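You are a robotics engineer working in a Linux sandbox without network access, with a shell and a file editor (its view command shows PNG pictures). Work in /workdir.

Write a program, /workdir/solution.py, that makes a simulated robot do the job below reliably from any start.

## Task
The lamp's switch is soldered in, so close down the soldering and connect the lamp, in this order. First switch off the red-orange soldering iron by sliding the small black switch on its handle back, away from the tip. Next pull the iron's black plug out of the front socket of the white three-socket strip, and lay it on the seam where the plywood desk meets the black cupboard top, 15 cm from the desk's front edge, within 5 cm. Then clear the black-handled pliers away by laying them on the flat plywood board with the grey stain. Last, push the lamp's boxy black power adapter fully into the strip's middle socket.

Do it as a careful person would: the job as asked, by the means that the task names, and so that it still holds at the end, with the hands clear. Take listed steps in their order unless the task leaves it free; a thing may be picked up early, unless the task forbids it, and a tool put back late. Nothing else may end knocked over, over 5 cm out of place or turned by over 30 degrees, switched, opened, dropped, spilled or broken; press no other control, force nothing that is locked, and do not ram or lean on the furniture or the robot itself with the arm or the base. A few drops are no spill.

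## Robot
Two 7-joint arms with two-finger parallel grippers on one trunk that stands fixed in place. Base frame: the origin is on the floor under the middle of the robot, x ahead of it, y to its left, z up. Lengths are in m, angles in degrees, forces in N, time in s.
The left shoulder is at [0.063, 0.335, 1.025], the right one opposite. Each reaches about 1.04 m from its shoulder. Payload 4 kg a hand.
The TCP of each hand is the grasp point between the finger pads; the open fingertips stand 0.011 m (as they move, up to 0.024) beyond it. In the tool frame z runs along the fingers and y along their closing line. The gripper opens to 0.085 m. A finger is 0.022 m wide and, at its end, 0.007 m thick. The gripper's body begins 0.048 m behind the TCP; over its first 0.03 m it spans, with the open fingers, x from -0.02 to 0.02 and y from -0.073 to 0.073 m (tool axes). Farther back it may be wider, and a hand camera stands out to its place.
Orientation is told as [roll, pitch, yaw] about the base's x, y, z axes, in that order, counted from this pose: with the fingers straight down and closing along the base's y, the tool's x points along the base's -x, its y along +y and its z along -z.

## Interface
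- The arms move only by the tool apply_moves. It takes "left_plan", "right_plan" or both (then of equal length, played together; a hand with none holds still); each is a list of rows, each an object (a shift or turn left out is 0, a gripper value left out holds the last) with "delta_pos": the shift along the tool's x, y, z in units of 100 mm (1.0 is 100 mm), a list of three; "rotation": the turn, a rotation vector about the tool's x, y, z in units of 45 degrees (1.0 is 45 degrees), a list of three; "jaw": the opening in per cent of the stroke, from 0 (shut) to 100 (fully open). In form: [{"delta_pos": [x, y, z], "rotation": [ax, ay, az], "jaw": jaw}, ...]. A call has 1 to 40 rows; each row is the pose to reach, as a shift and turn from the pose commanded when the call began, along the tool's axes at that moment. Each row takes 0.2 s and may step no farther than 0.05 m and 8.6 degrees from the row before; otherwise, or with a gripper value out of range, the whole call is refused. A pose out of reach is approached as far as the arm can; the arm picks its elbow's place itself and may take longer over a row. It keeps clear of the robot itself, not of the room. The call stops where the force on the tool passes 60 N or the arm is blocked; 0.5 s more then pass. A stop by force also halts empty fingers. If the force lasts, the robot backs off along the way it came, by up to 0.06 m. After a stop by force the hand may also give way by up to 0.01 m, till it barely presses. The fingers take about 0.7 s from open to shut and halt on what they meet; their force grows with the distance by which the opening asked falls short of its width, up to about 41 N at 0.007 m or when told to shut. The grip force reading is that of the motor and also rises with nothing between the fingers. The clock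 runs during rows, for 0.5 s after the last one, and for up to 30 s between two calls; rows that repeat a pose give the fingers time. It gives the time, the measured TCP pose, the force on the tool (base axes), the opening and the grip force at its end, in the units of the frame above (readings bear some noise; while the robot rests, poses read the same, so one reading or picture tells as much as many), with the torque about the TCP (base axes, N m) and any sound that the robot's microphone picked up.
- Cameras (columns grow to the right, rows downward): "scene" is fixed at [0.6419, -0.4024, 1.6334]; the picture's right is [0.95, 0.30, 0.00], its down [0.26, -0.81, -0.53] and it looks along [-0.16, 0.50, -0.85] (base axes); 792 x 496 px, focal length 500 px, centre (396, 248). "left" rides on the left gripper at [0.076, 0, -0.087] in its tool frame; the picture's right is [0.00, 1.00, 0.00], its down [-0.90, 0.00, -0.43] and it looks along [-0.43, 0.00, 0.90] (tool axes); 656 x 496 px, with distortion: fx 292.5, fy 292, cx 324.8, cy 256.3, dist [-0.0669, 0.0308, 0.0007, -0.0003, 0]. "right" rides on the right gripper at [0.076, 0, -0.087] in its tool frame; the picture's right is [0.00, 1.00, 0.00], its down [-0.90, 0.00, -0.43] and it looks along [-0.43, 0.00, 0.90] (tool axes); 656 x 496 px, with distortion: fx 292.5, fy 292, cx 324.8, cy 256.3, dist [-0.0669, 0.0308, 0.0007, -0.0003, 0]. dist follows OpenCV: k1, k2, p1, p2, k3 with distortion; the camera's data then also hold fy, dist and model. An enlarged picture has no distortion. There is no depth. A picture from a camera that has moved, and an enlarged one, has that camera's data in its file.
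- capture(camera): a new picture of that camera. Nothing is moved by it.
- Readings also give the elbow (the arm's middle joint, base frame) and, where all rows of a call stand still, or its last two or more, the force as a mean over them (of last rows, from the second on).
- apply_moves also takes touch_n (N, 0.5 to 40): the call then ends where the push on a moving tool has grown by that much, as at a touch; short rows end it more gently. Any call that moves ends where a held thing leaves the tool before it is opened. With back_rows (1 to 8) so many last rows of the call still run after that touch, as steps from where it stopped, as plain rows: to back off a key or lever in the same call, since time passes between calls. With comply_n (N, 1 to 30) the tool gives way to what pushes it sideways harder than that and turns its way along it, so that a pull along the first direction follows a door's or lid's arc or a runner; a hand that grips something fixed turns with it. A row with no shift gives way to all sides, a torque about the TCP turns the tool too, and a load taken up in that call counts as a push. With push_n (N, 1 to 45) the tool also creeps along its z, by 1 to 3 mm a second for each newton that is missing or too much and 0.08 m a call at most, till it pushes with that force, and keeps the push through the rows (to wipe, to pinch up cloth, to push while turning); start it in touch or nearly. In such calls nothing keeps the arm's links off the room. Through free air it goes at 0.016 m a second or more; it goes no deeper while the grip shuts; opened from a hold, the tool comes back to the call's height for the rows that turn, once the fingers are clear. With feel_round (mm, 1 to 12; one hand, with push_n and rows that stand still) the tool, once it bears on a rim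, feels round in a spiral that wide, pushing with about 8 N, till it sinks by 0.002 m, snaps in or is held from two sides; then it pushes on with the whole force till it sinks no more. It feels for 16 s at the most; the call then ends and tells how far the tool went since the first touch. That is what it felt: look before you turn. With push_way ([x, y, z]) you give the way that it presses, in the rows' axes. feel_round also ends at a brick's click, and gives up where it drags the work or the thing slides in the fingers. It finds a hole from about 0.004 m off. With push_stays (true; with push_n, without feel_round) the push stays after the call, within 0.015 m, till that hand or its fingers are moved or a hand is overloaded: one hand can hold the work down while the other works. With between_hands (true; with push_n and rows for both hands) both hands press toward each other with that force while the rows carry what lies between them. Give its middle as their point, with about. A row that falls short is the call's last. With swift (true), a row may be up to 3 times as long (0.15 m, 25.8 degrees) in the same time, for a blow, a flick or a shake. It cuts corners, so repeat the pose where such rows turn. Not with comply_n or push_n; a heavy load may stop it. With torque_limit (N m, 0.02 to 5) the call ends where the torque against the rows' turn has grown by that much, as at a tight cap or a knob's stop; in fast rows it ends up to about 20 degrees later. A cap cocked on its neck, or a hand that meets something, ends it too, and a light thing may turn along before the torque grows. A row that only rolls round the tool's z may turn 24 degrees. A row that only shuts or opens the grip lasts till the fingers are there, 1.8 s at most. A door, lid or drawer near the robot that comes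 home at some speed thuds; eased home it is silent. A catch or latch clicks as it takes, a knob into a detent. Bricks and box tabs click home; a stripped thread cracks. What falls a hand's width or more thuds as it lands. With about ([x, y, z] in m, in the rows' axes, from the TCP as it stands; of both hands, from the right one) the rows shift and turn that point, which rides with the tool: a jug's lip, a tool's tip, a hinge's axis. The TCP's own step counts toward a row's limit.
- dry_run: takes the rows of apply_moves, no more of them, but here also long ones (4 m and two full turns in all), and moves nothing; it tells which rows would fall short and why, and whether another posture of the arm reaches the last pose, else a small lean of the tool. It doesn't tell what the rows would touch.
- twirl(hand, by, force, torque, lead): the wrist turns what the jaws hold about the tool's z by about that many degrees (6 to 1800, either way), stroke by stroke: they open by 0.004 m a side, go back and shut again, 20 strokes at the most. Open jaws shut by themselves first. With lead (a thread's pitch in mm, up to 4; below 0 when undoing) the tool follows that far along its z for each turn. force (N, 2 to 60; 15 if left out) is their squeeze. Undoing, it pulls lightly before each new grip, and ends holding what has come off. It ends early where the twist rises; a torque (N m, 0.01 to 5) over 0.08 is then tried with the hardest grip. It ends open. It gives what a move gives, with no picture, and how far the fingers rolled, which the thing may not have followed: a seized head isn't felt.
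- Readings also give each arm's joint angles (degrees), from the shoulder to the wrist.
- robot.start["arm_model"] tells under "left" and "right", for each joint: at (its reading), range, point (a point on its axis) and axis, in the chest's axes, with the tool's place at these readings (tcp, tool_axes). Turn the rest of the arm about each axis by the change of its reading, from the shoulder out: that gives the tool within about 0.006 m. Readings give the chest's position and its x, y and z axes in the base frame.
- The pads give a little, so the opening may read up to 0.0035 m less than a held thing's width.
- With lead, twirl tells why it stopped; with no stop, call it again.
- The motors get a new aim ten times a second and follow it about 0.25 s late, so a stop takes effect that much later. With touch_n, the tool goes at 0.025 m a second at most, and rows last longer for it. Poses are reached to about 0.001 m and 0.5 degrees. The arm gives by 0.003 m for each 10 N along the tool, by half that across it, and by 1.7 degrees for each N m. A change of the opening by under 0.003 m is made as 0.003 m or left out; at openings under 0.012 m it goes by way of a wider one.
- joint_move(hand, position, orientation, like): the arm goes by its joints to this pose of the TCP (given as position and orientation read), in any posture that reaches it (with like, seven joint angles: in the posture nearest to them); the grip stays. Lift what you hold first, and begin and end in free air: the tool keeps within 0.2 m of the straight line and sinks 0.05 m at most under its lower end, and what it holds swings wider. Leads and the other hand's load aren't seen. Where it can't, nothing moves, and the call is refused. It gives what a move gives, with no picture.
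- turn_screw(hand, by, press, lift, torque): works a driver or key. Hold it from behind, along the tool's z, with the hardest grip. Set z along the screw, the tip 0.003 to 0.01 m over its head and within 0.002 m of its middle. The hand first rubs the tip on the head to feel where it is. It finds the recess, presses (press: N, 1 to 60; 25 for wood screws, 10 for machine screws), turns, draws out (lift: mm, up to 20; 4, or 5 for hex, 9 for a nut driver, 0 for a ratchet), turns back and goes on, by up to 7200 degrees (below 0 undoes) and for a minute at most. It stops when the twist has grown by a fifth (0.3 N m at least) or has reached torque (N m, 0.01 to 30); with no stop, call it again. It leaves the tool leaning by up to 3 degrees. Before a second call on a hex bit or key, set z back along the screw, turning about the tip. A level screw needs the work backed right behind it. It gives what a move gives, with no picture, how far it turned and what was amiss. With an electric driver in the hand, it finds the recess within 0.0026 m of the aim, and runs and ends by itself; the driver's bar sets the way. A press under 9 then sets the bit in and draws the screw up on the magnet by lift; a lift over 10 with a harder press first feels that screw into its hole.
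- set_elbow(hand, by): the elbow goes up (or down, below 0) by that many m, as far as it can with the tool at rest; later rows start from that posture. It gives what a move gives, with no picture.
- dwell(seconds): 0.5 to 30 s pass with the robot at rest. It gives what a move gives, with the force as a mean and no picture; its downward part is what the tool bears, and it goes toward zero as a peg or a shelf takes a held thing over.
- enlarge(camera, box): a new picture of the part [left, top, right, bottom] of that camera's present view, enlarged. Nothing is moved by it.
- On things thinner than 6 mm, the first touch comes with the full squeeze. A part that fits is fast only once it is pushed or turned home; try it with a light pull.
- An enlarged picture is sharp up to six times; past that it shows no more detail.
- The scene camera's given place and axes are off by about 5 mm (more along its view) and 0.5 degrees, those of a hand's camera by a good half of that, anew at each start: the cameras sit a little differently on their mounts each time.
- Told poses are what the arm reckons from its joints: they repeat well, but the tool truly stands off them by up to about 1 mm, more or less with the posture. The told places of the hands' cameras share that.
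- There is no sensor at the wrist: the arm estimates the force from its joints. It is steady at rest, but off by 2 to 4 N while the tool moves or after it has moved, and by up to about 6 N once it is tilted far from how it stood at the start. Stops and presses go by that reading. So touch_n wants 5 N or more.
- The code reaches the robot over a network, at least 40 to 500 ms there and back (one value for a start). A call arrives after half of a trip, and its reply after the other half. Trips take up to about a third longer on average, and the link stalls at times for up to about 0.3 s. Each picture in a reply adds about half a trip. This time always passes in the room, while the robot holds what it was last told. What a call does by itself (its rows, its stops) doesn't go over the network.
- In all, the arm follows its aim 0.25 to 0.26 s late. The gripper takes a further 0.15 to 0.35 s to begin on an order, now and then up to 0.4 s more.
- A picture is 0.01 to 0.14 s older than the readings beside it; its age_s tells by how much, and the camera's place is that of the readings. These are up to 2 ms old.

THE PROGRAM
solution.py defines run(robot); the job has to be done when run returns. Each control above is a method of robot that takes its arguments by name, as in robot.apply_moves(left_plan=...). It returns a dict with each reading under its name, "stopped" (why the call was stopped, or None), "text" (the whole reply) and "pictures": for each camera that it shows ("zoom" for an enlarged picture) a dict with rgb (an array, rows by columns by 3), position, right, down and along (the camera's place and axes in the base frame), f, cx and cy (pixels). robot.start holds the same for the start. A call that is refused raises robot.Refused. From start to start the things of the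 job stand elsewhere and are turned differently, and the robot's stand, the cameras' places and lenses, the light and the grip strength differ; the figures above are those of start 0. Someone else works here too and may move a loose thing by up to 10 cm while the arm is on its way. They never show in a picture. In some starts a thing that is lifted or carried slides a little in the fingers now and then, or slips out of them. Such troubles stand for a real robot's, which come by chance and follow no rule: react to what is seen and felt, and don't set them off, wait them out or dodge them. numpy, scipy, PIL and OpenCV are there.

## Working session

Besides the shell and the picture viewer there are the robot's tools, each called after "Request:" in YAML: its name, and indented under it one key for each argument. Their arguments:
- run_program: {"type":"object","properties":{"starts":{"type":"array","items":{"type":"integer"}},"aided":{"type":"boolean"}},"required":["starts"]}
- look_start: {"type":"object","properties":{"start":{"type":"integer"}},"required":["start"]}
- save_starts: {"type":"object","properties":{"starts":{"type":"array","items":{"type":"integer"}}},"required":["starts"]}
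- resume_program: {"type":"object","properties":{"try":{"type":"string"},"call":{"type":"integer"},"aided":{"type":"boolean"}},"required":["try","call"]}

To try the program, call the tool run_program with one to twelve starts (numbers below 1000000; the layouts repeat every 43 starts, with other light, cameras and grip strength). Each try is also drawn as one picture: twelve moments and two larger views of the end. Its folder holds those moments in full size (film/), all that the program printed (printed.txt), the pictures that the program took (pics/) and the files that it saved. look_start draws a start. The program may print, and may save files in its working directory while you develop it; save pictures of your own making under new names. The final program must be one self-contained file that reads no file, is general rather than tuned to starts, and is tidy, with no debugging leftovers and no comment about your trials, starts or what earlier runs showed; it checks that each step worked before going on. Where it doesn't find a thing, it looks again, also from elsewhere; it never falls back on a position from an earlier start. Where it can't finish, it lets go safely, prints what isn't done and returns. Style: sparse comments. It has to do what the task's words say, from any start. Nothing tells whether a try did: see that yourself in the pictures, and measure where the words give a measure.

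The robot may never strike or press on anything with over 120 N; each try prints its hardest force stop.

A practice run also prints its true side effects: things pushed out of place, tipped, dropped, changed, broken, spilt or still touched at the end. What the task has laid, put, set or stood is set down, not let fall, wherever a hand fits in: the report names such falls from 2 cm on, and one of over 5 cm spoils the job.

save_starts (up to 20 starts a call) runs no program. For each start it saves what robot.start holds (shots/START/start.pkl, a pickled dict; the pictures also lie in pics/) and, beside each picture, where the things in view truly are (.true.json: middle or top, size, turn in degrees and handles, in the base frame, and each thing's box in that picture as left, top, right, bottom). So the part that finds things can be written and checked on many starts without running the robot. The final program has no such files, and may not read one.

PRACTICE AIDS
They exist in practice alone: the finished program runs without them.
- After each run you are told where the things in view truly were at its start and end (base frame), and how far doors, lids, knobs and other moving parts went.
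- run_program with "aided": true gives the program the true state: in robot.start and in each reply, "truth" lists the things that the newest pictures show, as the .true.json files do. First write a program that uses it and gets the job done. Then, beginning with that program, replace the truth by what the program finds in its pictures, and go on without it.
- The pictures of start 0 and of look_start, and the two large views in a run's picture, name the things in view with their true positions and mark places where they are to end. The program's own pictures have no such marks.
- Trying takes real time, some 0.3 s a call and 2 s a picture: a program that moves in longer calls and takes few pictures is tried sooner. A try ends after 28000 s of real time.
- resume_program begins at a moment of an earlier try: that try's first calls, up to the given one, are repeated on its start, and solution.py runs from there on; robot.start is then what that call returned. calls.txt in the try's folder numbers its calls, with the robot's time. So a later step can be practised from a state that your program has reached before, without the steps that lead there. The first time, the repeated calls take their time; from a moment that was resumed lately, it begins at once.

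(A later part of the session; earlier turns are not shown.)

```bash
cd /workdir && ls -la . src dev runs && cat dev/build.sh && wc -l src/*.py dev/rec.py && cat src/a_core.py
```

```text
.:
total 84
drwxr-xr-x  8 agent agent  4096 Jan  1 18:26 .
drwxr-xr-x 22 root  root   4096 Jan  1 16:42 ..
drwxr-xr-x  2 agent agent  4096 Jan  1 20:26 dev
drwxr-xr-x  2 agent agent  4096 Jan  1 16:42 pics
drwxr-xr-x 52 agent agent  4096 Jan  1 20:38 runs
drwxr-xr-x 48 agent agent  4096 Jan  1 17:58 shots
-rw-r--r--  1 agent agent 49374 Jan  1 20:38 solution.py
drwxr-xr-x  2 agent agent  4096 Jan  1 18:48 src
drwxr-xr-x  3 agent agent  4096 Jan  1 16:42 start0

dev:
total 4216
drwxr-xr-x 2 agent agent    4096 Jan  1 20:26 .
drwxr-xr-x 8 agent agent    4096 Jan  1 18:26 ..
-rw-r--r-- 1 agent agent    3484 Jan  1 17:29 base.py
-rw-r--r-- 1 agent agent     166 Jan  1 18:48 build.sh
-rw-r--r-- 1 agent agent    1427 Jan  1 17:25 ex1.py
-rw-r--r-- 1 agent agent    2322 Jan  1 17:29 ex2.py
-rw-r--r-- 1 agent agent    1204 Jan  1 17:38 ex3.py
-rw-r--r-- 1 agent agent    1356 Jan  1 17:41 ex4.py
-rw-r--r-- 1 agent agent    1022 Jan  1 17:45 ex5.py
-rw-r--r-- 1 agent agent    1178 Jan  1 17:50 ex6.py
-rw-r--r-- 1 agent agent    1457 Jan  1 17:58 ex7.py
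-rw-r--r-- 1 agent agent    1119 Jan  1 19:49 ex8.py
-rw-r--r-- 1 agent agent     508 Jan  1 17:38 geo.py
-rw-r--r-- 1 agent agent     506 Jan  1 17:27 grid.py
-rw-r--r-- 1 agent agent    1060 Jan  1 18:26 lib.py
-rw-r--r-- 1 agent agent 1847993 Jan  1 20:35 m1.png
-rw-r--r-- 1 agent agent 2337593 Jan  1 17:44 m2.png
-rw-r--r-- 1 agent agent     409 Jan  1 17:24 mont.py
-rw-r--r-- 1 agent agent     706 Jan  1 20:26 press.py
-rw-r--r-- 1 agent agent    1434 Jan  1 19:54 rec.py
-rw-r--r-- 1 agent agent     334 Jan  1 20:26 resume.py
-rw-r--r-- 1 agent agent     369 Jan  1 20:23 slip.py
-rw-r--r-- 1 agent agent    1124 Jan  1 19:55 sm.py
-rw-r--r-- 1 agent agent    1556 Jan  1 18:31 sv1.py
-rw-r--r-- 1 agent agent     466 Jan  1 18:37 sv2.py
-rw-r--r-- 1 agent agent    1725 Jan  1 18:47 t1.py
-rw-r--r-- 1 agent agent     652 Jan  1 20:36 t2.py
-rw-r--r-- 1 agent agent     572 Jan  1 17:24 tab.py
-rw-r--r-- 1 agent agent    2388 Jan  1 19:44 torq.py
-rw-r--r-- 1 agent agent     505 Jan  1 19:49 torq2.py
-rw-r--r-- 1 agent agent     676 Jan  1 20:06 torq3.py
-rw-r--r-- 1 agent agent     956 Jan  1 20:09 torq4.py
-rw-r--r-- 1 agent agent     927 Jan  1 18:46 v1.py

runs:
total 208
drwxr-xr-x 52 agent agent 4096 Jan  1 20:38 .
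drwxr-xr-x  8 agent agent 4096 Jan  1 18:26 ..
drwxr-xr-x  4 agent agent 4096 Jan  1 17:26 003_start0
drwxr-xr-x  4 agent agent 4096 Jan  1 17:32 004_start0
drwxr-xr-x  4 agent agent 4096 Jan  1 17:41 005_start0
drwxr-xr-x  4 agent agent 4096 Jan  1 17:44 006_start0
drwxr-xr-x  4 agent agent 4096 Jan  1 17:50 007_start0
drwxr-xr-x  4 agent agent 4096 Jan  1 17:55 008_start0
drwxr-xr-x  4 agent agent 4096 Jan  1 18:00 010_start0
drwxr-xr-x  4 agent agent 4096 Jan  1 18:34 011_start11
drwxr-xr-x  4 agent agent 4096 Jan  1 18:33 011_start13
drwxr-xr-x  4 agent agent 4096 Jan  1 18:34 011_start14
drwxr-xr-x  4 agent agent 4096 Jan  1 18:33 011_start15
drwxr-xr-x  4 agent agent 4096 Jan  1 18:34 011_start16
drwxr-xr-x  4 agent agent 4096 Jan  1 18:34 011_start2
drwxr-xr-x  4 agent agent 4096 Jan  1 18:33 011_start24
drwxr-xr-x  4 agent agent 4096 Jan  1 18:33 011_start26
drwxr-xr-x  4 agent agent 4096 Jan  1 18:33 011_start3
drwxr-xr-x  4 agent agent 4096 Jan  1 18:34 011_start4
drwxr-xr-x  4 agent agent 4096 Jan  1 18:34 011_start6
drwxr-xr-x  4 agent agent 4096 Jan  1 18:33 011_start7
drwxr-xr-x  4 agent agent 4096 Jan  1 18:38 012_start6
drwxr-xr-x  4 agent agent 4096 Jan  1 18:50 013_start15
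drwxr-xr-x  4 agent agent 4096 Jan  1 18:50 013_start2
drwxr-xr-x  4 agent agent 4096 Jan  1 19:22 014_start15
drwxr-xr-x  4 agent agent 4096 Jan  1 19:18 014_start2
drwxr-xr-x  3 agent agent 4096 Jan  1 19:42 015_start2
drwxr-xr-x  4 agent agent 4096 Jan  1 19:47 016_start12
drwxr-xr-x  4 agent agent 4096 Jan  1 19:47 016_start18
drwxr-xr-x  4 agent agent 4096 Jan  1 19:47 016_start21
drwxr-xr-x  4 agent agent 4096 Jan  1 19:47 016_start27
drwxr-xr-x  4 agent agent 4096 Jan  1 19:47 016_start4
drwxr-xr-x  4 agent agent 4096 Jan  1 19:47 016_start7
drwxr-xr-x  4 agent agent 4096 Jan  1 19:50 017_start2
drwxr-xr-x  4 agent agent 4096 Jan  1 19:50 017_start3
drwxr-xr-x  4 agent agent 4096 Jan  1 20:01 018_start1
drwxr-xr-x  4 agent agent 4096 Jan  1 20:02 018_start10
drwxr-xr-x  4 agent agent 4096 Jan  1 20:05 018_start12
drwxr-xr-x  4 agent agent 4096 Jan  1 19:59 018_start6
drwxr-xr-x  4 agent agent 4096 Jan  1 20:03 018_start8
drwxr-xr-x  4 agent agent 4096 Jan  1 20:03 018_start9
drwxr-xr-x  4 agent agent 4096 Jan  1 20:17 019_start10
drwxr-xr-x  4 agent agent 4096 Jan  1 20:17 019_start12
drwxr-xr-x  4 agent agent 4096 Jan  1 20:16 019_start3
drwxr-xr-x  4 agent agent 4096 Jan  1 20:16 019_start8
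drwxr-xr-x  3 agent agent 4096 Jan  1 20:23 020_start12
drwxr-xr-x  3 agent agent 4096 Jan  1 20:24 021_start12
drwxr-xr-x  4 agent agent 4096 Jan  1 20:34 022_start3
drwxr-xr-x  4 agent agent 4096 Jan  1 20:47 023_start12
drwxr-xr-x  4 agent agent 4096 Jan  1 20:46 023_start13
drwxr-xr-x  4 agent agent 4096 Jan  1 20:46 023_start3
drwxr-xr-x  4 agent agent 4096 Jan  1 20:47 023_start30

src:
total 64
drwxr-xr-x 2 agent agent  4096 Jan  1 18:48 .
drwxr-xr-x 8 agent agent  4096 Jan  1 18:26 ..
-rw-r--r-- 1 agent agent  9716 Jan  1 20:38 a_core.py
-rw-r--r-- 1 agent agent 12802 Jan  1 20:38 b_find.py
-rw-r--r-- 1 agent agent 10292 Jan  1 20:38 c_arm.py
-rw-r--r-- 1 agent agent 15130 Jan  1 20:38 d_job.py
cd /workdir && cat src/a_core.py src/b_find.py src/c_arm.py dev/rec.py src/d_job.py $@ > solution.py && python3 -c "import ast;ast.parse(open('solution.py').read())"
  225 src/a_core.py
  226 src/b_find.py
  204 src/c_arm.py
  326 src/d_job.py
   22 dev/rec.py
 1003 total
"""Switch off and unplug the soldering iron, clear the pliers away, plug in the lamp."""
from contextlib import suppress
from types import SimpleNamespace

import cv2
import numpy as np
from scipy import ndimage, optimize
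from scipy.spatial.transform import Rotation

UP = np.array([0.0, 0.0, 1.0])
TOOL_AT_ZERO = np.diag([-1.0, 1.0, -1.0])
CAMERA_PLACE = np.array([0.076, 0.0, -0.087])
CAMERA_AXES = np.array([[0.0, -0.9028, -0.4301], [1.0, 0.0, 0.0], [0.0, -0.4301, 0.9028]])
FINGER_SLOPE = 0.115  # image slope (down over along) from which the fingers hide the view
STROKE = 0.085
ARM_SPAN, WRIST_TO_TCP = 0.72, 0.31
TUCKED = np.array([1.0, 0.0, 2.0, 0.0, -0.7, 0.0, 0.7])  # joint degrees for each degree of an elbow's swing
REACHED_AREA = ([0.25, -0.7], [1.1, 0.7])

SLIDER_HEIGHT = 0.036
SLIDER_OFF = 0.028  # from the black collar to the middle of a slider that has gone back
STRIP_HEIGHT, SOCKET_PITCH = 0.030, 0.090
BOARD_SIZE = (0.22, 0.15, 0.018)
SEAM_DISTANCE = 0.15
ADAPTER_SIZE = np.array([0.040, 0.062, 0.030])  # along the row of pins, across it, along the pins
ADAPTER_ROUNDING = 0.005
PIN_SPACING, PIN_LENGTH = 0.019, 0.018
SOCKET_MARKS = np.array([[PIN_SPACING / 2, 0, 0], [-PIN_SPACING / 2, 0, 0], [0, 0.031, 0], [0, -0.031, 0]])
PLUG_SIZE = (0.040, 0.036, 0.024)


class Failed(Exception):
    """The job can't go on."""


class Missed(Exception):
    """This attempt at a step went wrong; another may work."""


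# ---------------------------------------------------------------- geometry

def unit(v):
    return np.asarray(v, float) / np.linalg.norm(v)


def level(angle):
    return np.array([np.cos(np.radians(angle)), np.sin(np.radians(angle)), 0.0])


def bearing(v):
    return float(np.degrees(np.arctan2(v[1], v[0])))


def wrap(angle, period=360.0):
    return (angle + period / 2) % period - period / 2


def at_height(p, z):
    return np.array([p[0], p[1], z])


def flat_distance(a, b):
    return float(np.hypot(a[0] - b[0], a[1] - b[1]))


def turn(rotvec):
    return Rotation.from_rotvec(rotvec, degrees=True).as_matrix()


def turn_between(a, b):
    return Rotation.from_matrix(a.T @ b).as_rotvec(degrees=True)


def climb(score, start, steps):
    """The nearest maximum of a score, and its value."""
    simplex = np.r_[[np.zeros(len(steps))], np.eye(len(steps))]
    best = optimize.minimize(lambda p: -score(start + p * steps), simplex[0], method="Nelder-Mead",
                             options={"initial_simplex": simplex, "xatol": 0.03, "fatol": 1e-3})
    return start + best.x * steps, -best.fun


def tool_axes(heading, lean=0.0):
    """Camera on the side `heading`; the fingers lean toward that side (below 0: away from it)."""
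    s, c = np.sin(np.radians(lean)), np.cos(np.radians(lean))
    x, z = level(heading) * c + UP * s, level(heading) * s - UP * c
    return np.column_stack([x, np.cross(z, x), z])


def tip_length(opening):
    return float(np.interp(opening, [0, 0.03, 0.045, 0.061, STROKE], [0.024, 0.0236, 0.0218, 0.0186, 0.011]))


def lowest_corner(axes, opening):
    """From the TCP to the middle of the fingertips' lowest edge."""
    side = 0.0 if abs(axes[2, 0]) < 0.02 else -np.sign(axes[2, 0])
    return axes @ [0.011 * side, 0.0, tip_length(opening)]


def viewpoint(target, distance, axes):
    """TCP place that puts the target in the middle of the picture's unhidden part."""
    ray = axes @ CAMERA_AXES @ unit([0.0, -0.31, 1.0])
    return target - distance * ray - axes @ CAMERA_PLACE


# ---------------------------------------------------------------- pictures

class View:
    """A picture with its camera; `mount` corrects the told place of a hand camera."""

    def __init__(self, picture, mount=None):
        self.rgb = np.ascontiguousarray(picture["rgb"])
        self.grey = cv2.cvtColor(self.rgb, cv2.COLOR_RGB2GRAY).astype(np.float32)
        told = np.column_stack([picture[k] for k in ("right", "down", "along")])
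        self.axes = self.told_axes = Rotation.from_matrix(told).as_matrix()
        self.place = self.told_place = np.array(picture["position"], float)
        self.on_hand = mount is not None
        if self.on_hand:
            self.place = self.place + self.axes @ mount[:3]
            self.axes = self.axes @ turn(mount[3:])
        self.focal = np.array([picture["f"], picture.get("fy", picture["f"])], float)
        self.centre = np.array([picture["cx"], picture["cy"]], float)
        self.dist = np.array(picture.get("dist", np.zeros(5)), float)

    def slopes(self, points):
        local = (np.asarray(points, float) - self.place) @ self.axes
        return local[..., :2] / np.maximum(local[..., 2:], 1e-4)

    def project(self, points):
        x, y = np.moveaxis(np.clip(self.slopes(points), -1.6, 1.6), -1, 0)
        k1, k2, p1, p2, k3 = self.dist
        r = x * x + y * y
        gain = 1 + r * (k1 + r * (k2 + r * k3))
        bent = [x * gain + 2 * p1 * x * y + p2 * (r + 2 * x * x), y * gain + 2 * p2 * x * y + p1 * (r + 2 * y * y)]
        return np.stack(bent, -1) * self.focal + self.centre - 0.5

    def sample(self, image, pixels):
        pixels = pixels.astype(np.float32)
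        return cv2.remap(image, pixels[..., 0], pixels[..., 1], cv2.INTER_LINEAR, borderMode=cv2.BORDER_REPLICATE)

    def inside(self, pixels):
        return np.all((pixels >= 2) & (pixels <= np.array(self.grey.shape[::-1]) - 3), -1)

    def plan(self, z, finest):
        """All that the view shows of the plane at height z within the arms' reach."""
        height, width = self.grey.shape
        slopes = (np.array([[0, 0], [width, 0], [0, height], [width, height]]) - self.centre) / self.focal
        if self.on_hand:
            slopes[:, 1] = np.minimum(slopes[:, 1], FINGER_SLOPE)
        rays = np.c_[slopes, np.ones(4)] @ self.axes.T
        corners = self.place + rays * (self.place[2] - z) / np.maximum(-rays[:, 2:], 0.05)
        low, high = np.clip([corners.min(0)[:2], corners.max(0)[:2]], *REACHED_AREA)
        size = np.maximum(high - low, 0.05)
        return Plan(self, at_height((low + high) / 2, z), size, max(finest, np.sqrt(size.prod()) / 600))

    def shift_to_height(self, point, z):
        """The point on the same line of sight at another height."""
        ray = point - self.place
        return self.place + ray * (z - self.place[2]) / ray[2]


class Plan:
    """A view redrawn from above on a level plane; columns run along `angle`, rows to the left of it."""

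    def __init__(self, view, middle, size, step, angle=0.0):
        self.view, self.step = view, step
        self.basis = np.array([level(angle), level(angle + 90)])
        count = np.round(np.broadcast_to(size, 2) / step).astype(int)
        self.corner = np.asarray(middle, float) - (count - 1) / 2 * step @ self.basis
        self.points = self.world(np.stack(np.meshgrid(*map(np.arange, count)), -1))
        pixels = view.project(self.points)
        self.seen = view.inside(pixels)
        if view.on_hand:
            self.seen &= view.slopes(self.points)[..., 1] < FINGER_SLOPE
        shrink = step * view.focal[0] / np.linalg.norm(middle - view.place)
        source = view.rgb.astype(np.float32)
        if shrink > 1.3:
            source = cv2.GaussianBlur(source, (0, 0), 0.4 * shrink)
        self.rgb = view.sample(source, pixels)
        self.grey = self.rgb.mean(2)
        red, green, blue = np.moveaxis(self.rgb + 8, -1, 0)
        self.red, self.warm = (red - green) / (red + green), (red - blue) / (red + blue)

    def world(self, pixels):
        return self.corner + np.asarray(pixels, float) * self.step @ self.basis

    def pixel(self, points):
        return (np.asarray(points, float) - self.corner) @ self.basis.T / self.step

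    def at(self, image, points):
        columns, rows = np.moveaxis(self.pixel(points), -1, 0)
        return ndimage.map_coordinates(image, [rows, columns], order=1, output=float)

    def blur(self, image, sigma):
        return cv2.GaussianBlur(image.astype(np.float32), (0, 0), sigma / self.step)

    def morph(self, image, operation, width):
        n = int(width / self.step) // 2 * 2 + 1
        kernel = cv2.getStructuringElement(cv2.MORPH_ELLIPSE, (n, n))
        if image.dtype == bool:
            return cv2.morphologyEx(image.astype(np.uint8), operation, kernel) > 0
        return cv2.morphologyEx(image, operation, kernel)

    def blobs(self, mask, least_area):
        """Connected parts of a mask, each with its smallest enclosing rectangle."""
        count, labels, stats, middles = cv2.connectedComponentsWithStats(mask.astype(np.uint8))
        found = []
        for i in range(1, count):
            area = stats[i, cv2.CC_STAT_AREA] * self.step ** 2
            if area < least_area:
                continue
            part = labels == i
            corners = self.world(cv2.boxPoints(cv2.minAreaRect(cv2.findNonZero(part.astype(np.uint8)))))
            short, long = sorted([corners[1] - corners[0], corners[2] - corners[1]], key=np.linalg.norm)
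            found.append(SimpleNamespace(
                mask=part, area=area, centroid=self.world(middles[i]), middle=corners.mean(0), angle=bearing(long),
                length=np.linalg.norm(long) + self.step, width=np.linalg.norm(short) + self.step))
        return found

    def boxes(self, masks, length, width, slack):
        """The blobs in these masks that are full rectangles of about this size, the best first."""
        def misfit(b):
            return max(abs(b.length - length), abs(b.width - width)) / slack + 3 * (1 - b.area / b.length / b.width)

        blobs = [b for mask in masks for b in self.blobs(ndimage.binary_fill_holes(mask), 0.6 * length * width)]
        return sorted((b for b in blobs if misfit(b) < 1.5), key=misfit)
```

```bash
cd /workdir && cat src/b_find.py
```

```text
# ---------------------------------------------------------------- finding things

def desk_height(first, second):
    """The level plane on which two views from different places agree best."""
    middle = (first.place + second.place) / 2

    def agreement(z):
        plans = [Plan(view, at_height(middle, z) + [0.04, 0, 0], (0.3, 0.6), 0.002) for view in (first, second)]
        a, b = (np.log(plan.grey + 10) - plan.blur(np.log(plan.grey + 10), 0.006) for plan in plans)
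        ab, aa, bb = (plans[0].blur(product, 0.01) for product in (a * b, a * a + 2e-4, b * b + 2e-4))
        return np.sum((np.maximum(ab, 0) ** 2 / (aa * bb))[plans[0].seen & plans[1].seen])

    rough = max(np.arange(0.55, 0.95, 0.006), key=agreement)
    return float(max(rough + np.arange(-0.005, 0.0055, 0.001), key=agreement))


def find_iron(view, desk):
    plan = view.plan(desk + 0.018, 0.0005)
    handles = [b for b in plan.blobs(plan.morph((plan.red > 0.27) & plan.seen, cv2.MORPH_CLOSE, 0.012), 0.002)
               if 0.09 < b.length < 0.155 and 0.024 < b.width < 0.044]
    if not handles:
        return None
    handle = max(handles, key=lambda b: b.area)
    rows, columns = np.nonzero(handle.mask)
    angle = np.degrees(np.angle(np.sum((columns - columns.mean() + 1j * (rows - rows.mean())) ** 2))) / 2
    top = Plan(view, at_height(handle.middle, desk + SLIDER_HEIGHT - 0.002), (0.17, 0.06), 0.0004, angle)
    red = top.blur(top.red, 0.0005) > 0.62 * np.percentile(top.red, 90)
    inner = top.morph(ndimage.binary_fill_holes(top.morph(red, cv2.MORPH_CLOSE, 0.013)), cv2.MORPH_ERODE, 0.002)
    for spot in top.blobs(top.morph(inner & ~red, cv2.MORPH_OPEN, 0.005), 4e-5):
        offset = (spot.middle - handle.middle) @ level(angle)
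        if abs(offset) > 0.01 and spot.length < 0.017:
            back = -np.sign(offset) * level(angle)
            ahead = np.arange(0.012, 0.045, 0.0002)
            lines = spot.middle - ahead[:, None, None] * back + np.outer([-0.004, 0.004], level(angle + 90))
            neck = top.at(top.rgb[..., 0], lines).mean(1)
            collar = np.argmax(neck < 0.6 * neck[:25].mean())
            if 0.018 < ahead[collar] < 0.036:
                return SimpleNamespace(place=handle.middle, back=back, slider=spot.middle, set_back=ahead[collar])
    return None


def find_strip(view, desk):
    plan = view.plan(desk + STRIP_HEIGHT, 0.001)
    blue = plan.rgb[..., 2] * plan.seen
    masks = (plan.morph(plan.morph(blue > share * np.percentile(blue, 98), cv2.MORPH_OPEN, 0.011), cv2.MORPH_CLOSE, 0.03)
             for share in (0.45, 0.55, 0.65, 0.75))
    for b in plan.boxes(masks, 3 * SOCKET_PITCH, 0.095, 0.03):
        on, beside = (b.middle + np.array([[x, y, 0] for x in np.linspace(-length, length, 8) for y in (-width, width)])
                      @ turn(UP * b.angle).T for length, width in ((0.12, 0.03), (0.1, 0.075)))
        white = blue > 0.7 * np.median(blue[b.mask])
        if plan.at(white, on).mean() > 0.7 and plan.at(plan.seen & ~white, beside).mean() > 0.8:
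            return SimpleNamespace(place=b.middle, along=level(wrap(b.angle, 180)))
    return None


def socket_marks(view, socket):
    """Where a free socket's two holes and two screws appear on the plane of its face."""
    plan = Plan(view, socket.place, (0.08, 0.12), 0.00025, bearing(socket.along))
    grey = plan.blur(plan.grey, 0.0003)
    dark = 1 - grey / np.maximum(plan.morph(grey, cv2.MORPH_CLOSE, 0.01), 1)
    marks, soft = SOCKET_MARKS[:, :2] @ plan.basis, plan.blur(dark, 0.0015)
    middles = plan.points[np.linalg.norm(plan.points - socket.place, axis=-1) < 0.022][::3]
    fits = np.min([plan.at(soft, middles + mark) for mark in marks], 0)
    if fits.max() < 0.07:
        return None
    found = []
    for mark, share in zip(middles[fits.argmax()] + marks, (0.35, 0.35, 0.6, 0.6)):
        for _ in range(3):
            near = np.linalg.norm(plan.points - mark, axis=-1) < 0.004
            mark = plan.points[near & (dark > share * dark[near].max())].mean(0)
        found.append(mark)
    return np.array(found)


def fit_socket(sightings, socket):
    """The socket's pose and the camera's true seat on the hand that explain all sightings best."""
    def residuals(p):
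        marks = socket.place + p[6:9] + SOCKET_MARKS @ turn(UP * p[9]).T
        terms = [p[:3] / 0.003, p[3:6] / 0.35, p[6:9] / 0.02]
        for view, seen in sightings:
            local = ((marks - view.told_place) @ view.told_axes - p[:3]) @ turn(p[3:6])
            miss = local[:, :2] - view.slopes(seen) * local[:, 2:]
            terms += [miss.mean(0) / 0.0005, (miss - miss.mean(0)).ravel() / 0.00015]
        return np.concatenate(terms)

    p = optimize.least_squares(residuals, np.r_[np.zeros(9), bearing(socket.along)], loss="soft_l1",
                               x_scale=[0.003] * 3 + [0.3] * 3 + [0.003] * 3 + [1]).x
    return SimpleNamespace(place=socket.place + p[6:9], along=level(p[9])), p[:6]


def find_board(view, desk):
    plan = view.plan(desk + BOARD_SIZE[2], 0.001)
    wood = (plan.warm > 0.6 * np.percentile(plan.warm[plan.seen], 80)) & plan.seen
    light = plan.morph(plan.rgb[..., 0] * wood, cv2.MORPH_OPEN, 0.008)
    levels = np.percentile(light, 99) * np.arange(0.6, 0.96, 0.04)
    for b in plan.boxes((plan.morph(light > t, cv2.MORPH_OPEN, 0.02) for t in levels), *BOARD_SIZE[:2], 0.02):
        if np.percentile(plan.warm[b.mask], 4) < 0.9 * np.median(plan.warm[b.mask]):
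            return SimpleNamespace(place=b.middle, angle=b.angle)
    return None


def pliers_half(side):
    """Points on one handle with its jaw, and points beside them; x runs from the pivot along the shut jaws."""
    spine = np.array([[-0.036, 0.0134], [-0.097, 0.0256], [-0.120, 0.021]])
    x = np.linspace(-0.123, -0.034, 14)
    handle = np.c_[x, np.interp(-x, -spine[:, 0], spine[:, 1])]
    on = np.r_[handle + [0, 0.003], handle - [0, 0.003], [[0, 0], [0, 0], [0.012, -0.003], [0.024, -0.003]]]
    off = np.r_[handle + [0, 0.016], handle[:10] - [0, 0.016], [[-0.133, 0.018]] * 3, [[0.03, -0.016], [0, 0.019]]]
    return [np.c_[points * [1, side], np.zeros(len(points))] for points in (on, off)]


def find_pliers(view, desk):
    plan = view.plan(desk + 0.007, 0.0015)
    woody = plan.rgb[..., 0] - plan.rgb[..., 2]
    around = plan.morph(plan.blur(woody, 0.002), cv2.MORPH_CLOSE, 0.05)
    foreign = plan.blur(np.clip(1 - woody / np.maximum(around, 25), 0, 1) * plan.seen, 0.0015)
    halves = {side: pliers_half(side) for side in (1, -1)}

    def score(x, y, heading, spread):
        total = 0.0
        for side, (on, off) in halves.items():
            axes = turn(UP * (heading - side * spread / 2))
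            total += np.diff([plan.at(foreign, [x, y, 0] + p @ axes.T).mean() for p in (off, on)])[0]
        return total / 2

    coarse, radius, maps = cv2.resize(foreign, None, fx=0.5, fy=0.5, interpolation=cv2.INTER_AREA), 48, {}
    for side, points in halves.items():
        kernels = np.zeros((72, 2 * radius + 1, 2 * radius + 1), np.float32)
        for k, kernel in enumerate(kernels):
            for sign, p in zip((1, -1), points):
                columns, rows, _ = np.round(p @ turn(UP * 5 * k).T / (2 * plan.step) + radius).astype(int).T
                np.add.at(kernel, (rows, columns), sign / len(p))
        maps[side] = np.array([cv2.filter2D(coarse, -1, k, borderType=cv2.BORDER_CONSTANT) for k in kernels])
    pairs = [np.minimum(maps[1], np.roll(maps[-1], -gap, 0)) for gap in range(10)]
    gap = int(np.argmax([pair.max() for pair in pairs]))
    k, row, column = np.unravel_index(pairs[gap].argmax(), pairs[gap].shape)
    guess = np.r_[plan.world(2 * np.array([column, row]) + 0.5)[:2], 5 * k + 2.5 * gap, 5 * gap]
    best, value = climb(lambda p: score(*p), guess, [0.003, 0.003, 2, 3])
    if value < 0.58:
        return None
    pivot, heading, spread = at_height(best, desk), best[2], max(best[3], 0.0)
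    return SimpleNamespace(place=pivot - 0.036 * level(heading), pivot=pivot, heading=heading, spread=spread, value=value)


def find_seam(view, desk):
    """The place on the seam at the asked distance from the desk's front edge."""
    plan = view.plan(desk, 0.002)
    wood = (plan.warm > 0.72 * np.percentile(plan.warm[plan.seen], 85)) & plan.seen
    black = (plan.grey < 0.5 * np.median(plan.grey[wood])) & ~wood & plan.seen
    areas = [plan.blobs(plan.morph(plan.morph(mask, cv2.MORPH_CLOSE, 0.014), cv2.MORPH_OPEN, 0.04), 0.015)
             for mask in (wood, black)]
    if not all(areas):
        return None
    wood, black = (max(blobs, key=lambda b: b.area).mask for blobs in areas)
    gap = ndimage.distance_transform_edt(~black) * plan.step
    edge = wood & ~ndimage.binary_erosion(wood) & (gap < 0.12)
    if edge.sum() * plan.step < 0.15:
        return None
    border, point = plan.points[edge], np.median(plan.points[edge], 0)
    along = level(min(np.arange(-45, 45, 0.5), key=lambda a: np.minimum(abs((border - point) @ level(a + 90)), 0.005).sum()))
    across = np.cross(UP, along) * np.sign((plan.points[black].mean(0) - point) @ np.cross(UP, along))
    inside = plan.points[wood] - point
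    corner = point + along * np.percentile(inside[inside @ across > -0.15] @ along, 0.5)
    if np.mean(abs((border - point) @ across) < 0.004) < 0.35 or not plan.at(plan.seen, [corner - 0.025 * along])[0]:
        return None
    return SimpleNamespace(place=corner + SEAM_DISTANCE * along + across * gap[edge].min() / 2, across=across)


def dark_boxes(plan, length, width, slack):
    """Matt black things, on wood or on the still darker cupboard top."""
    smooth = ndimage.median_filter(plan.grey, int(0.005 / plan.step) // 2 * 2 + 1)
    neutral = (plan.blur(plan.warm, 0.002) < 0.2) & plan.seen
    masks = (plan.morph(neutral & (smooth > t) & (smooth < 2 * t), cv2.MORPH_OPEN, 0.016)
             for t in np.geomspace(16, 70, 12))
    return plan.boxes(masks, length, width, slack)


def find_plug(view, desk, near):
    plan = Plan(view, at_height(near, desk + 0.042), 0.28, 0.0007)
    for b in sorted(dark_boxes(plan, 0.041, 0.033, 0.012), key=lambda b: flat_distance(b.middle, near) // 0.03):
        if b.length < 0.05 and flat_distance(b.middle, near) < 0.13:
            return SimpleNamespace(place=b.middle, angle=b.angle, diagonal=bearing([b.length, b.width]))
    return None


def adapter_stands_in(view, socket):
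    plan = Plan(view, socket.place + UP * (ADAPTER_SIZE[2] + 0.003), (0.07, 0.076), 0.0005, bearing(socket.along))
    dark = plan.morph(plan.grey < 0.5 * np.percentile(plan.grey, 80), cv2.MORPH_CLOSE, 0.006)
    return any(flat_distance(b.middle, socket.place) < 0.005 and abs(wrap(b.angle - bearing(socket.along) - 90, 180)) < 8
               for b in plan.boxes([plan.morph(dark, cv2.MORPH_OPEN, 0.012)], ADAPTER_SIZE[1], ADAPTER_SIZE[0], 0.007))


def pin_gleam(view, centre, axes):
    """How much brighter than its sides the upper pin of an adapter in this pose is."""
    blue = view.rgb[..., 2].astype(np.float32)
    across, along = np.meshgrid(np.arange(-12, 12.5, 0.5) / 1000, np.linspace(0.020, 0.030, 6))
    local = np.stack([np.full_like(across, PIN_SPACING / 2), across, along], -1)
    profile = np.log(view.sample(blue, view.project(centre + local @ axes.T)).mean(0) + 20)
    return profile[14:35].max() - max(np.median(profile[:12]), np.median(profile[-12:]))


def find_adapter(view, desk):
    plan = view.plan(desk + ADAPTER_SIZE[0] - 0.003, 0.0006)
    for b in dark_boxes(plan, ADAPTER_SIZE[1], ADAPTER_SIZE[2], 0.012):
        centre = at_height(b.middle, desk + ADAPTER_SIZE[0] / 2)
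        axes = max((tool_axes(b.angle + side, 90) for side in (90, -90)), key=lambda a: pin_gleam(view, centre, a))
        if pin_gleam(view, centre, axes) > 0.3:
            return SimpleNamespace(place=centre, axes=axes)
    return None


def held_adapter_centre(view, centre, axes):
    """Where the held adapter is, near `centre`, from its two long edges against the white strip."""
    image = cv2.GaussianBlur(np.log(view.grey + 12), (0, 0), 1.5)
    sight = unit((centre - view.place) @ axes * [1, 0, 1])
    across = np.array([sight[2], 0, -sight[0]])
    corner = np.sign(across) * (ADAPTER_SIZE / 2 - ADAPTER_ROUNDING) + ADAPTER_ROUNDING * across
    line = np.outer(np.linspace(-0.02, 0.02, 15), [0, 1, 0])
    inner, outer = (np.r_[line + corner + gap * across, line - corner - gap * across] for gap in (-0.0005, 0.0005))
    steps = np.arange(-0.014, 0.0141, 0.0004)
    shifts = np.array([[x, 0, z] for x in steps for z in steps])
    dark, light = (view.sample(image, view.project(centre + (shifts[:, None] + edge) @ axes.T)) for edge in (inner, outer))
    scores = np.tanh(light - dark).reshape(-1, 2, len(line)).mean(2).min(1)
    return centre + axes @ shifts[scores.argmax()] if scores.max() > 0.2 else None
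```

```bash
cd /workdir && cat src/c_arm.py dev/rec.py
```

```text
# ---------------------------------------------------------------- arms

class Arm:
    """One arm and its camera. `place` and `axes` follow the pose that is commanded."""

    def __init__(self, robot, name, readings):
        self.robot, self.name, self.readings = robot, name, readings
        self.side = 1 if name == "left" else -1
        self.tuck = 30 if name == "left" else 0  # the elbow on the wall's side is kept swung inward
        self.shoulder = np.array(readings["arm_model"][name]["point"][1]) + readings["chest position"]
        self.home = np.array([0.5, 0.3 * self.side, 1.1]), tool_axes(0, 12)
        self.mount = np.zeros(6)
        self.load, self.taken_at, self.snapped = 0.0, None, False
        self.place, self.axes = self.pose()

    def read(self, key):
        return np.array(self.readings[f"{self.name}_{key}"], float)

    def pose(self):
        angles = Rotation.from_euler("xyz", self.read("orientation"), degrees=True)
        return self.read("position"), angles.as_matrix() @ TOOL_AT_ZERO

    def width(self):
        return float(self.read("grip_width"))

    def call(self, control, **arguments):
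        reply = getattr(self.robot, control)(**arguments)
        self.readings.update(reply)
        self.snapped |= "snap" in reply["text"].partition("heard:")[2].partition("\n")[0]
        return reply

    def reaches(self, place, axes):
        return np.linalg.norm(place - WRIST_TO_TCP * axes[:, 2] - self.shoulder) < ARM_SPAN

    def is_at(self, place, axes, slack=1.0):
        now, now_axes = self.pose()
        return (np.linalg.norm(now - place) < 0.002 * slack
                and np.linalg.norm(turn_between(now_axes, axes)) < 1.3 * slack)

    def play(self, place, axes=None, opening=None, speed=0.18, spin=38.0, rest=1, **options):
        """Commands a straight line to a pose; returns why it was stopped, or None."""
        axes = self.axes if axes is None else axes
        while True:
            shift, swing = self.axes.T @ (place - self.place), turn_between(self.axes, axes)
            needed = int(np.ceil(max(1, np.linalg.norm(shift) / speed / 0.2, np.linalg.norm(swing) / spin / 0.2)))
            count = min(needed, 40 - rest)
            shares = [i / needed for i in range(1, count + 1)] + [count / needed] * rest
            rows = [{"delta_pos": (shift * s / 0.1).tolist(), "rotation": (swing * s / 45).tolist()} for s in shares]
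            if opening is not None:
                rows[0]["jaw"] = float(np.clip(100 * opening / STROKE, 0, 100))
            stopped = self.call("apply_moves", **{f"{self.name}_plan": rows}, **options)["stopped"]
            if stopped and "row's line" in stopped and np.linalg.norm(swing) < 0.1 and shift.any():
                way = unit(place - self.place)
                self.place = self.place + way * (way @ (self.pose()[0] - self.place))
            elif stopped:
                self.place, self.axes = self.pose()
            else:
                self.place = self.place + self.axes @ shift * shares[-1]
                self.axes = self.axes @ turn(swing * shares[-1])
            if self.load and self.width() < self.load - 0.007:
                self.load = 0.0
                raise Missed("it slipped out of the fingers")
            if stopped or count == needed:
                return stopped

    def move(self, place, axes=None, opening=None, slack=2.5, **pace):
        """A move through free air."""
        axes = self.axes if axes is None else axes
        for _ in range(2):
            stopped = self.play(place, axes, opening, **pace)
            if self.is_at(place, axes) or stopped and "left the tool" not in stopped:
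                break
        if not self.is_at(place, axes, slack):
            raise Missed(f"the {self.name} hand didn't get to its place")

    def travel(self, place, axes, opening=None, **pace):
        """Like move, but minds the elbow and turns the way round that the wrist allows."""
        if self.tuck and not self.swing_elbow(20, 50) and not self.load:
            self.play(at_height(self.place, max(self.place[2], 1.0)))
            self.make_ready()
        now, then = (bearing(a[:, 1]) + 90 for a in (self.axes, axes))
        sweep = wrap(bearing(place - self.shoulder) - bearing(self.place - self.shoulder))
        untwisted = now + sweep + self.side * self.read("joint angles")[6]
        then = untwisted + wrap(then - untwisted)
        if abs(then - now) > 140:
            self.play(at_height((self.place + place) / 2, max(self.place[2], place[2])),
                      tool_axes((now + then) / 2, 5), opening, rest=0)
        self.move(place, axes, opening, **pace)

    def swing_elbow(self, least, most):
        """Brings the elbow to between these angles inward of its highest place; fails if it stands outward."""
        place, axes = self.pose()
        line = unit(place - WRIST_TO_TCP * axes[:, 2] - self.shoulder)
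        up = unit(UP - line[2] * line)
        elbow = [up, self.side * np.cross(line, up)] @ (self.read("elbow") - self.shoulder)
        if bearing(elbow) > 2 and not least < bearing(elbow) < most:
            rise = np.linalg.norm(elbow) * np.cos(np.radians((least + most) / 2)) - elbow[0]
            with suppress(self.robot.Refused):
                self.call("set_elbow", hand=self.name, by=float(rise * up[2]))
        return bearing(elbow) > 2

    def trim(self, place):
        """Takes out what is left of the error after a move."""
        for _ in range(3):
            error = place - self.pose()[0]
            if np.linalg.norm(error) > 0.0005:
                self.play(self.place + error)

    def touch(self, place, force=6.0, speed=0.012):
        """Moves until the push has grown by `force`; tells whether it met something."""
        return self.play(place, speed=speed, rest=0, touch_n=force) is not None

    def pull_up(self, by, most=42.0):
        """Pulls in small steps, giving way sideways; tells whether the hand has risen that far."""
        unloaded, height = self.read("force"), self.pose()[0][2] + by
        for _ in range(18):
            force = self.read("force") - unloaded
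            if self.pose()[0][2] > height or -force[2] > most:
                break
            if self.play(self.place + 0.003 * UP + 0.0002 * force * [1, 1, 0]):
                break
        return self.pose()[0][2] > height

    def fingertip(self):
        place, axes = self.pose()
        return place + lowest_corner(axes, self.width())

    def grip(self, opening):
        self.load = 0.0
        for _ in range(3):
            if not self.play(self.place, opening=opening, rest=0):
                break
        return self.width()

    def close_on(self, least, most):
        width = self.grip(0.0)
        if not least < width < most:
            raise Missed("the grip missed")
        self.load, self.taken_at = width, (self.place, self.axes)

    def let_go(self, by=0.012):
        self.grip(min(self.width() + by, STROKE))
        self.move(self.place - 0.025 * self.axes[:, 2] + 0.005 * UP, speed=0.06)
        self.move(self.place + 0.07 * UP)

    def withdraw(self):
        """Puts back what the hand still holds and takes the hand out of the way."""
        if self.load:
            place, axes = self.taken_at
            if flat_distance(place, self.place) > 0.01:
                self.play(self.place + 0.02 * UP, speed=0.05)
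                self.play(at_height(place, max(self.place[2], place[2] + 0.05)), axes, speed=0.1)
            self.touch(place - 0.005 * UP, 6, 0.02)
            self.grip(min(self.width() + 0.016, STROKE))
        self.play(self.place - 0.02 * self.axes[:, 2] + 0.01 * UP, speed=0.05)
        self.play(at_height(self.place, max(self.place[2], min(self.place[2] + 0.1, 1.1))))
        self.place, self.axes = self.pose()
        self.park()

    def make_ready(self):
        """Goes home by the joints, elbow up, without the upper arm leaning outward on the way."""
        (place, axes), (swivel, lean) = self.home, self.read("joint angles")[:2]
        if lean < 0 and swivel > 10:
            self.call("set_elbow", hand=self.name, by=0.2)
            self.place, self.axes = self.pose()
            self.play(at_height(self.shoulder + 0.34 * unit(self.place - self.shoulder), place[2]))
        facing = bearing(place - self.shoulder)
        like = np.array([-self.side * facing, 25, 0, 85, 0, 75, self.side * facing]) + self.tuck * TUCKED
        if lean < 0 and swivel <= 10 and self.tuck:
            like[:3] = like[0] - 180, -like[1], like[2] - 180
        angles = Rotation.from_matrix(axes @ TOOL_AT_ZERO).as_euler("xyz", degrees=True)
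        self.call("joint_move", hand=self.name, position=place.tolist(), orientation=angles.tolist(), like=like.tolist())
        self.place, self.axes = self.pose()
        self.move(place, axes, STROKE)

    def park(self):
        if not self.is_at(*self.home, 3):
            self.travel(*self.home, STROKE)

    def look_at(self, target, distance=0.3, heading=0.0, tilt=0):
        """Points the camera at the target from straight above, or as steeply as the arm reaches."""
        for tilt in range(tilt, 61, 4):
            axes = turn(tilt * level(bearing(target - self.shoulder) - 90)) @ tool_axes(heading, 8)
            if self.reaches(viewpoint(target, distance, axes), axes):
                break
        self.travel(viewpoint(target, distance, axes), axes, STROKE, slack=15)

    def picture(self):
        return View(self.call("capture", camera=self.name)["pictures"][self.name], self.mount)

    def zoom(self, target, radius):
        """An enlarged picture of everything within `radius` of the target."""
        place, axes = self.pose()
        local = (target - place - axes @ CAMERA_PLACE) @ axes @ CAMERA_AXES
        lens = self.readings["lenses"][self.name]
        half = max(lens["f"] * radius / local[2], 42) * np.array([1.32, 1.0])
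        middle = lens["f"] * local[:2] / local[2] + [lens["cx"], lens["cy"]]
        size = np.array(lens["rgb"].shape[1::-1])
        half = np.minimum(half, size / 2)
        middle = np.clip(middle, half, size - half)
        box = [int(v) for v in np.r_[middle - half, middle + half]]
        return View(self.call("enlarge", camera=self.name, box=box)["pictures"]["zoom"], self.mount)

# ---- dev: record every picture
import pickle, os
_N = [0]
_TAG = ['']
def _log(*a):
    with open('log.txt', 'a') as f: print(*a, file=f)
_old_call = Arm.call
def _call(self, control, **a):
    r = _old_call(self, control, **a)
    if control in ('capture', 'enlarge'):
        for k, p in r['pictures'].items():
            name = f"v{_N[0]:03d}_{_TAG[0]}_{self.name if a.get('camera') != 'scene' else 'scene'}{'z' if k == 'zoom' else ''}"
            state = {k: v for k, v in self.readings.items() if k not in ('pictures', 'lenses', 'arm_model', 'text')}
            pickle.dump(dict(pic=p, state=state, mount=self.mount, desk=globals().get('_DESK')), open(name + '.pkl', 'wb'))
            _log('    PIC', name, [(o['name'][-7:], o['centre'], o.get('yaw'), o.get('tilt')) for o in r.get('truth', []) if o['name'] in ('soldering iron', 'soldering iron plug', 'flat-nose pliers', 'plywood offcut', 'lamp power adapter')])
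            _N[0] += 1
    elif control != 'dry_run':
        R = self.readings; n = self.name
        _log('   ', control, n, R[n + '_position'], R[n + '_orientation'], 'F', R[n + '_force'], 'w', R[n + '_grip_width'], 'j', np.round(R[n + '_joint angles']).astype(int).tolist(), 'el', np.round(R[n + '_elbow'], 2).tolist(), r['text'].split('chest axes')[-1].partition('\n')[2].replace('\n',' ~ ').replace('the force on the tool changed by as much as was asked','TOUCH')[:260])
    return r
Arm.call = _call
```

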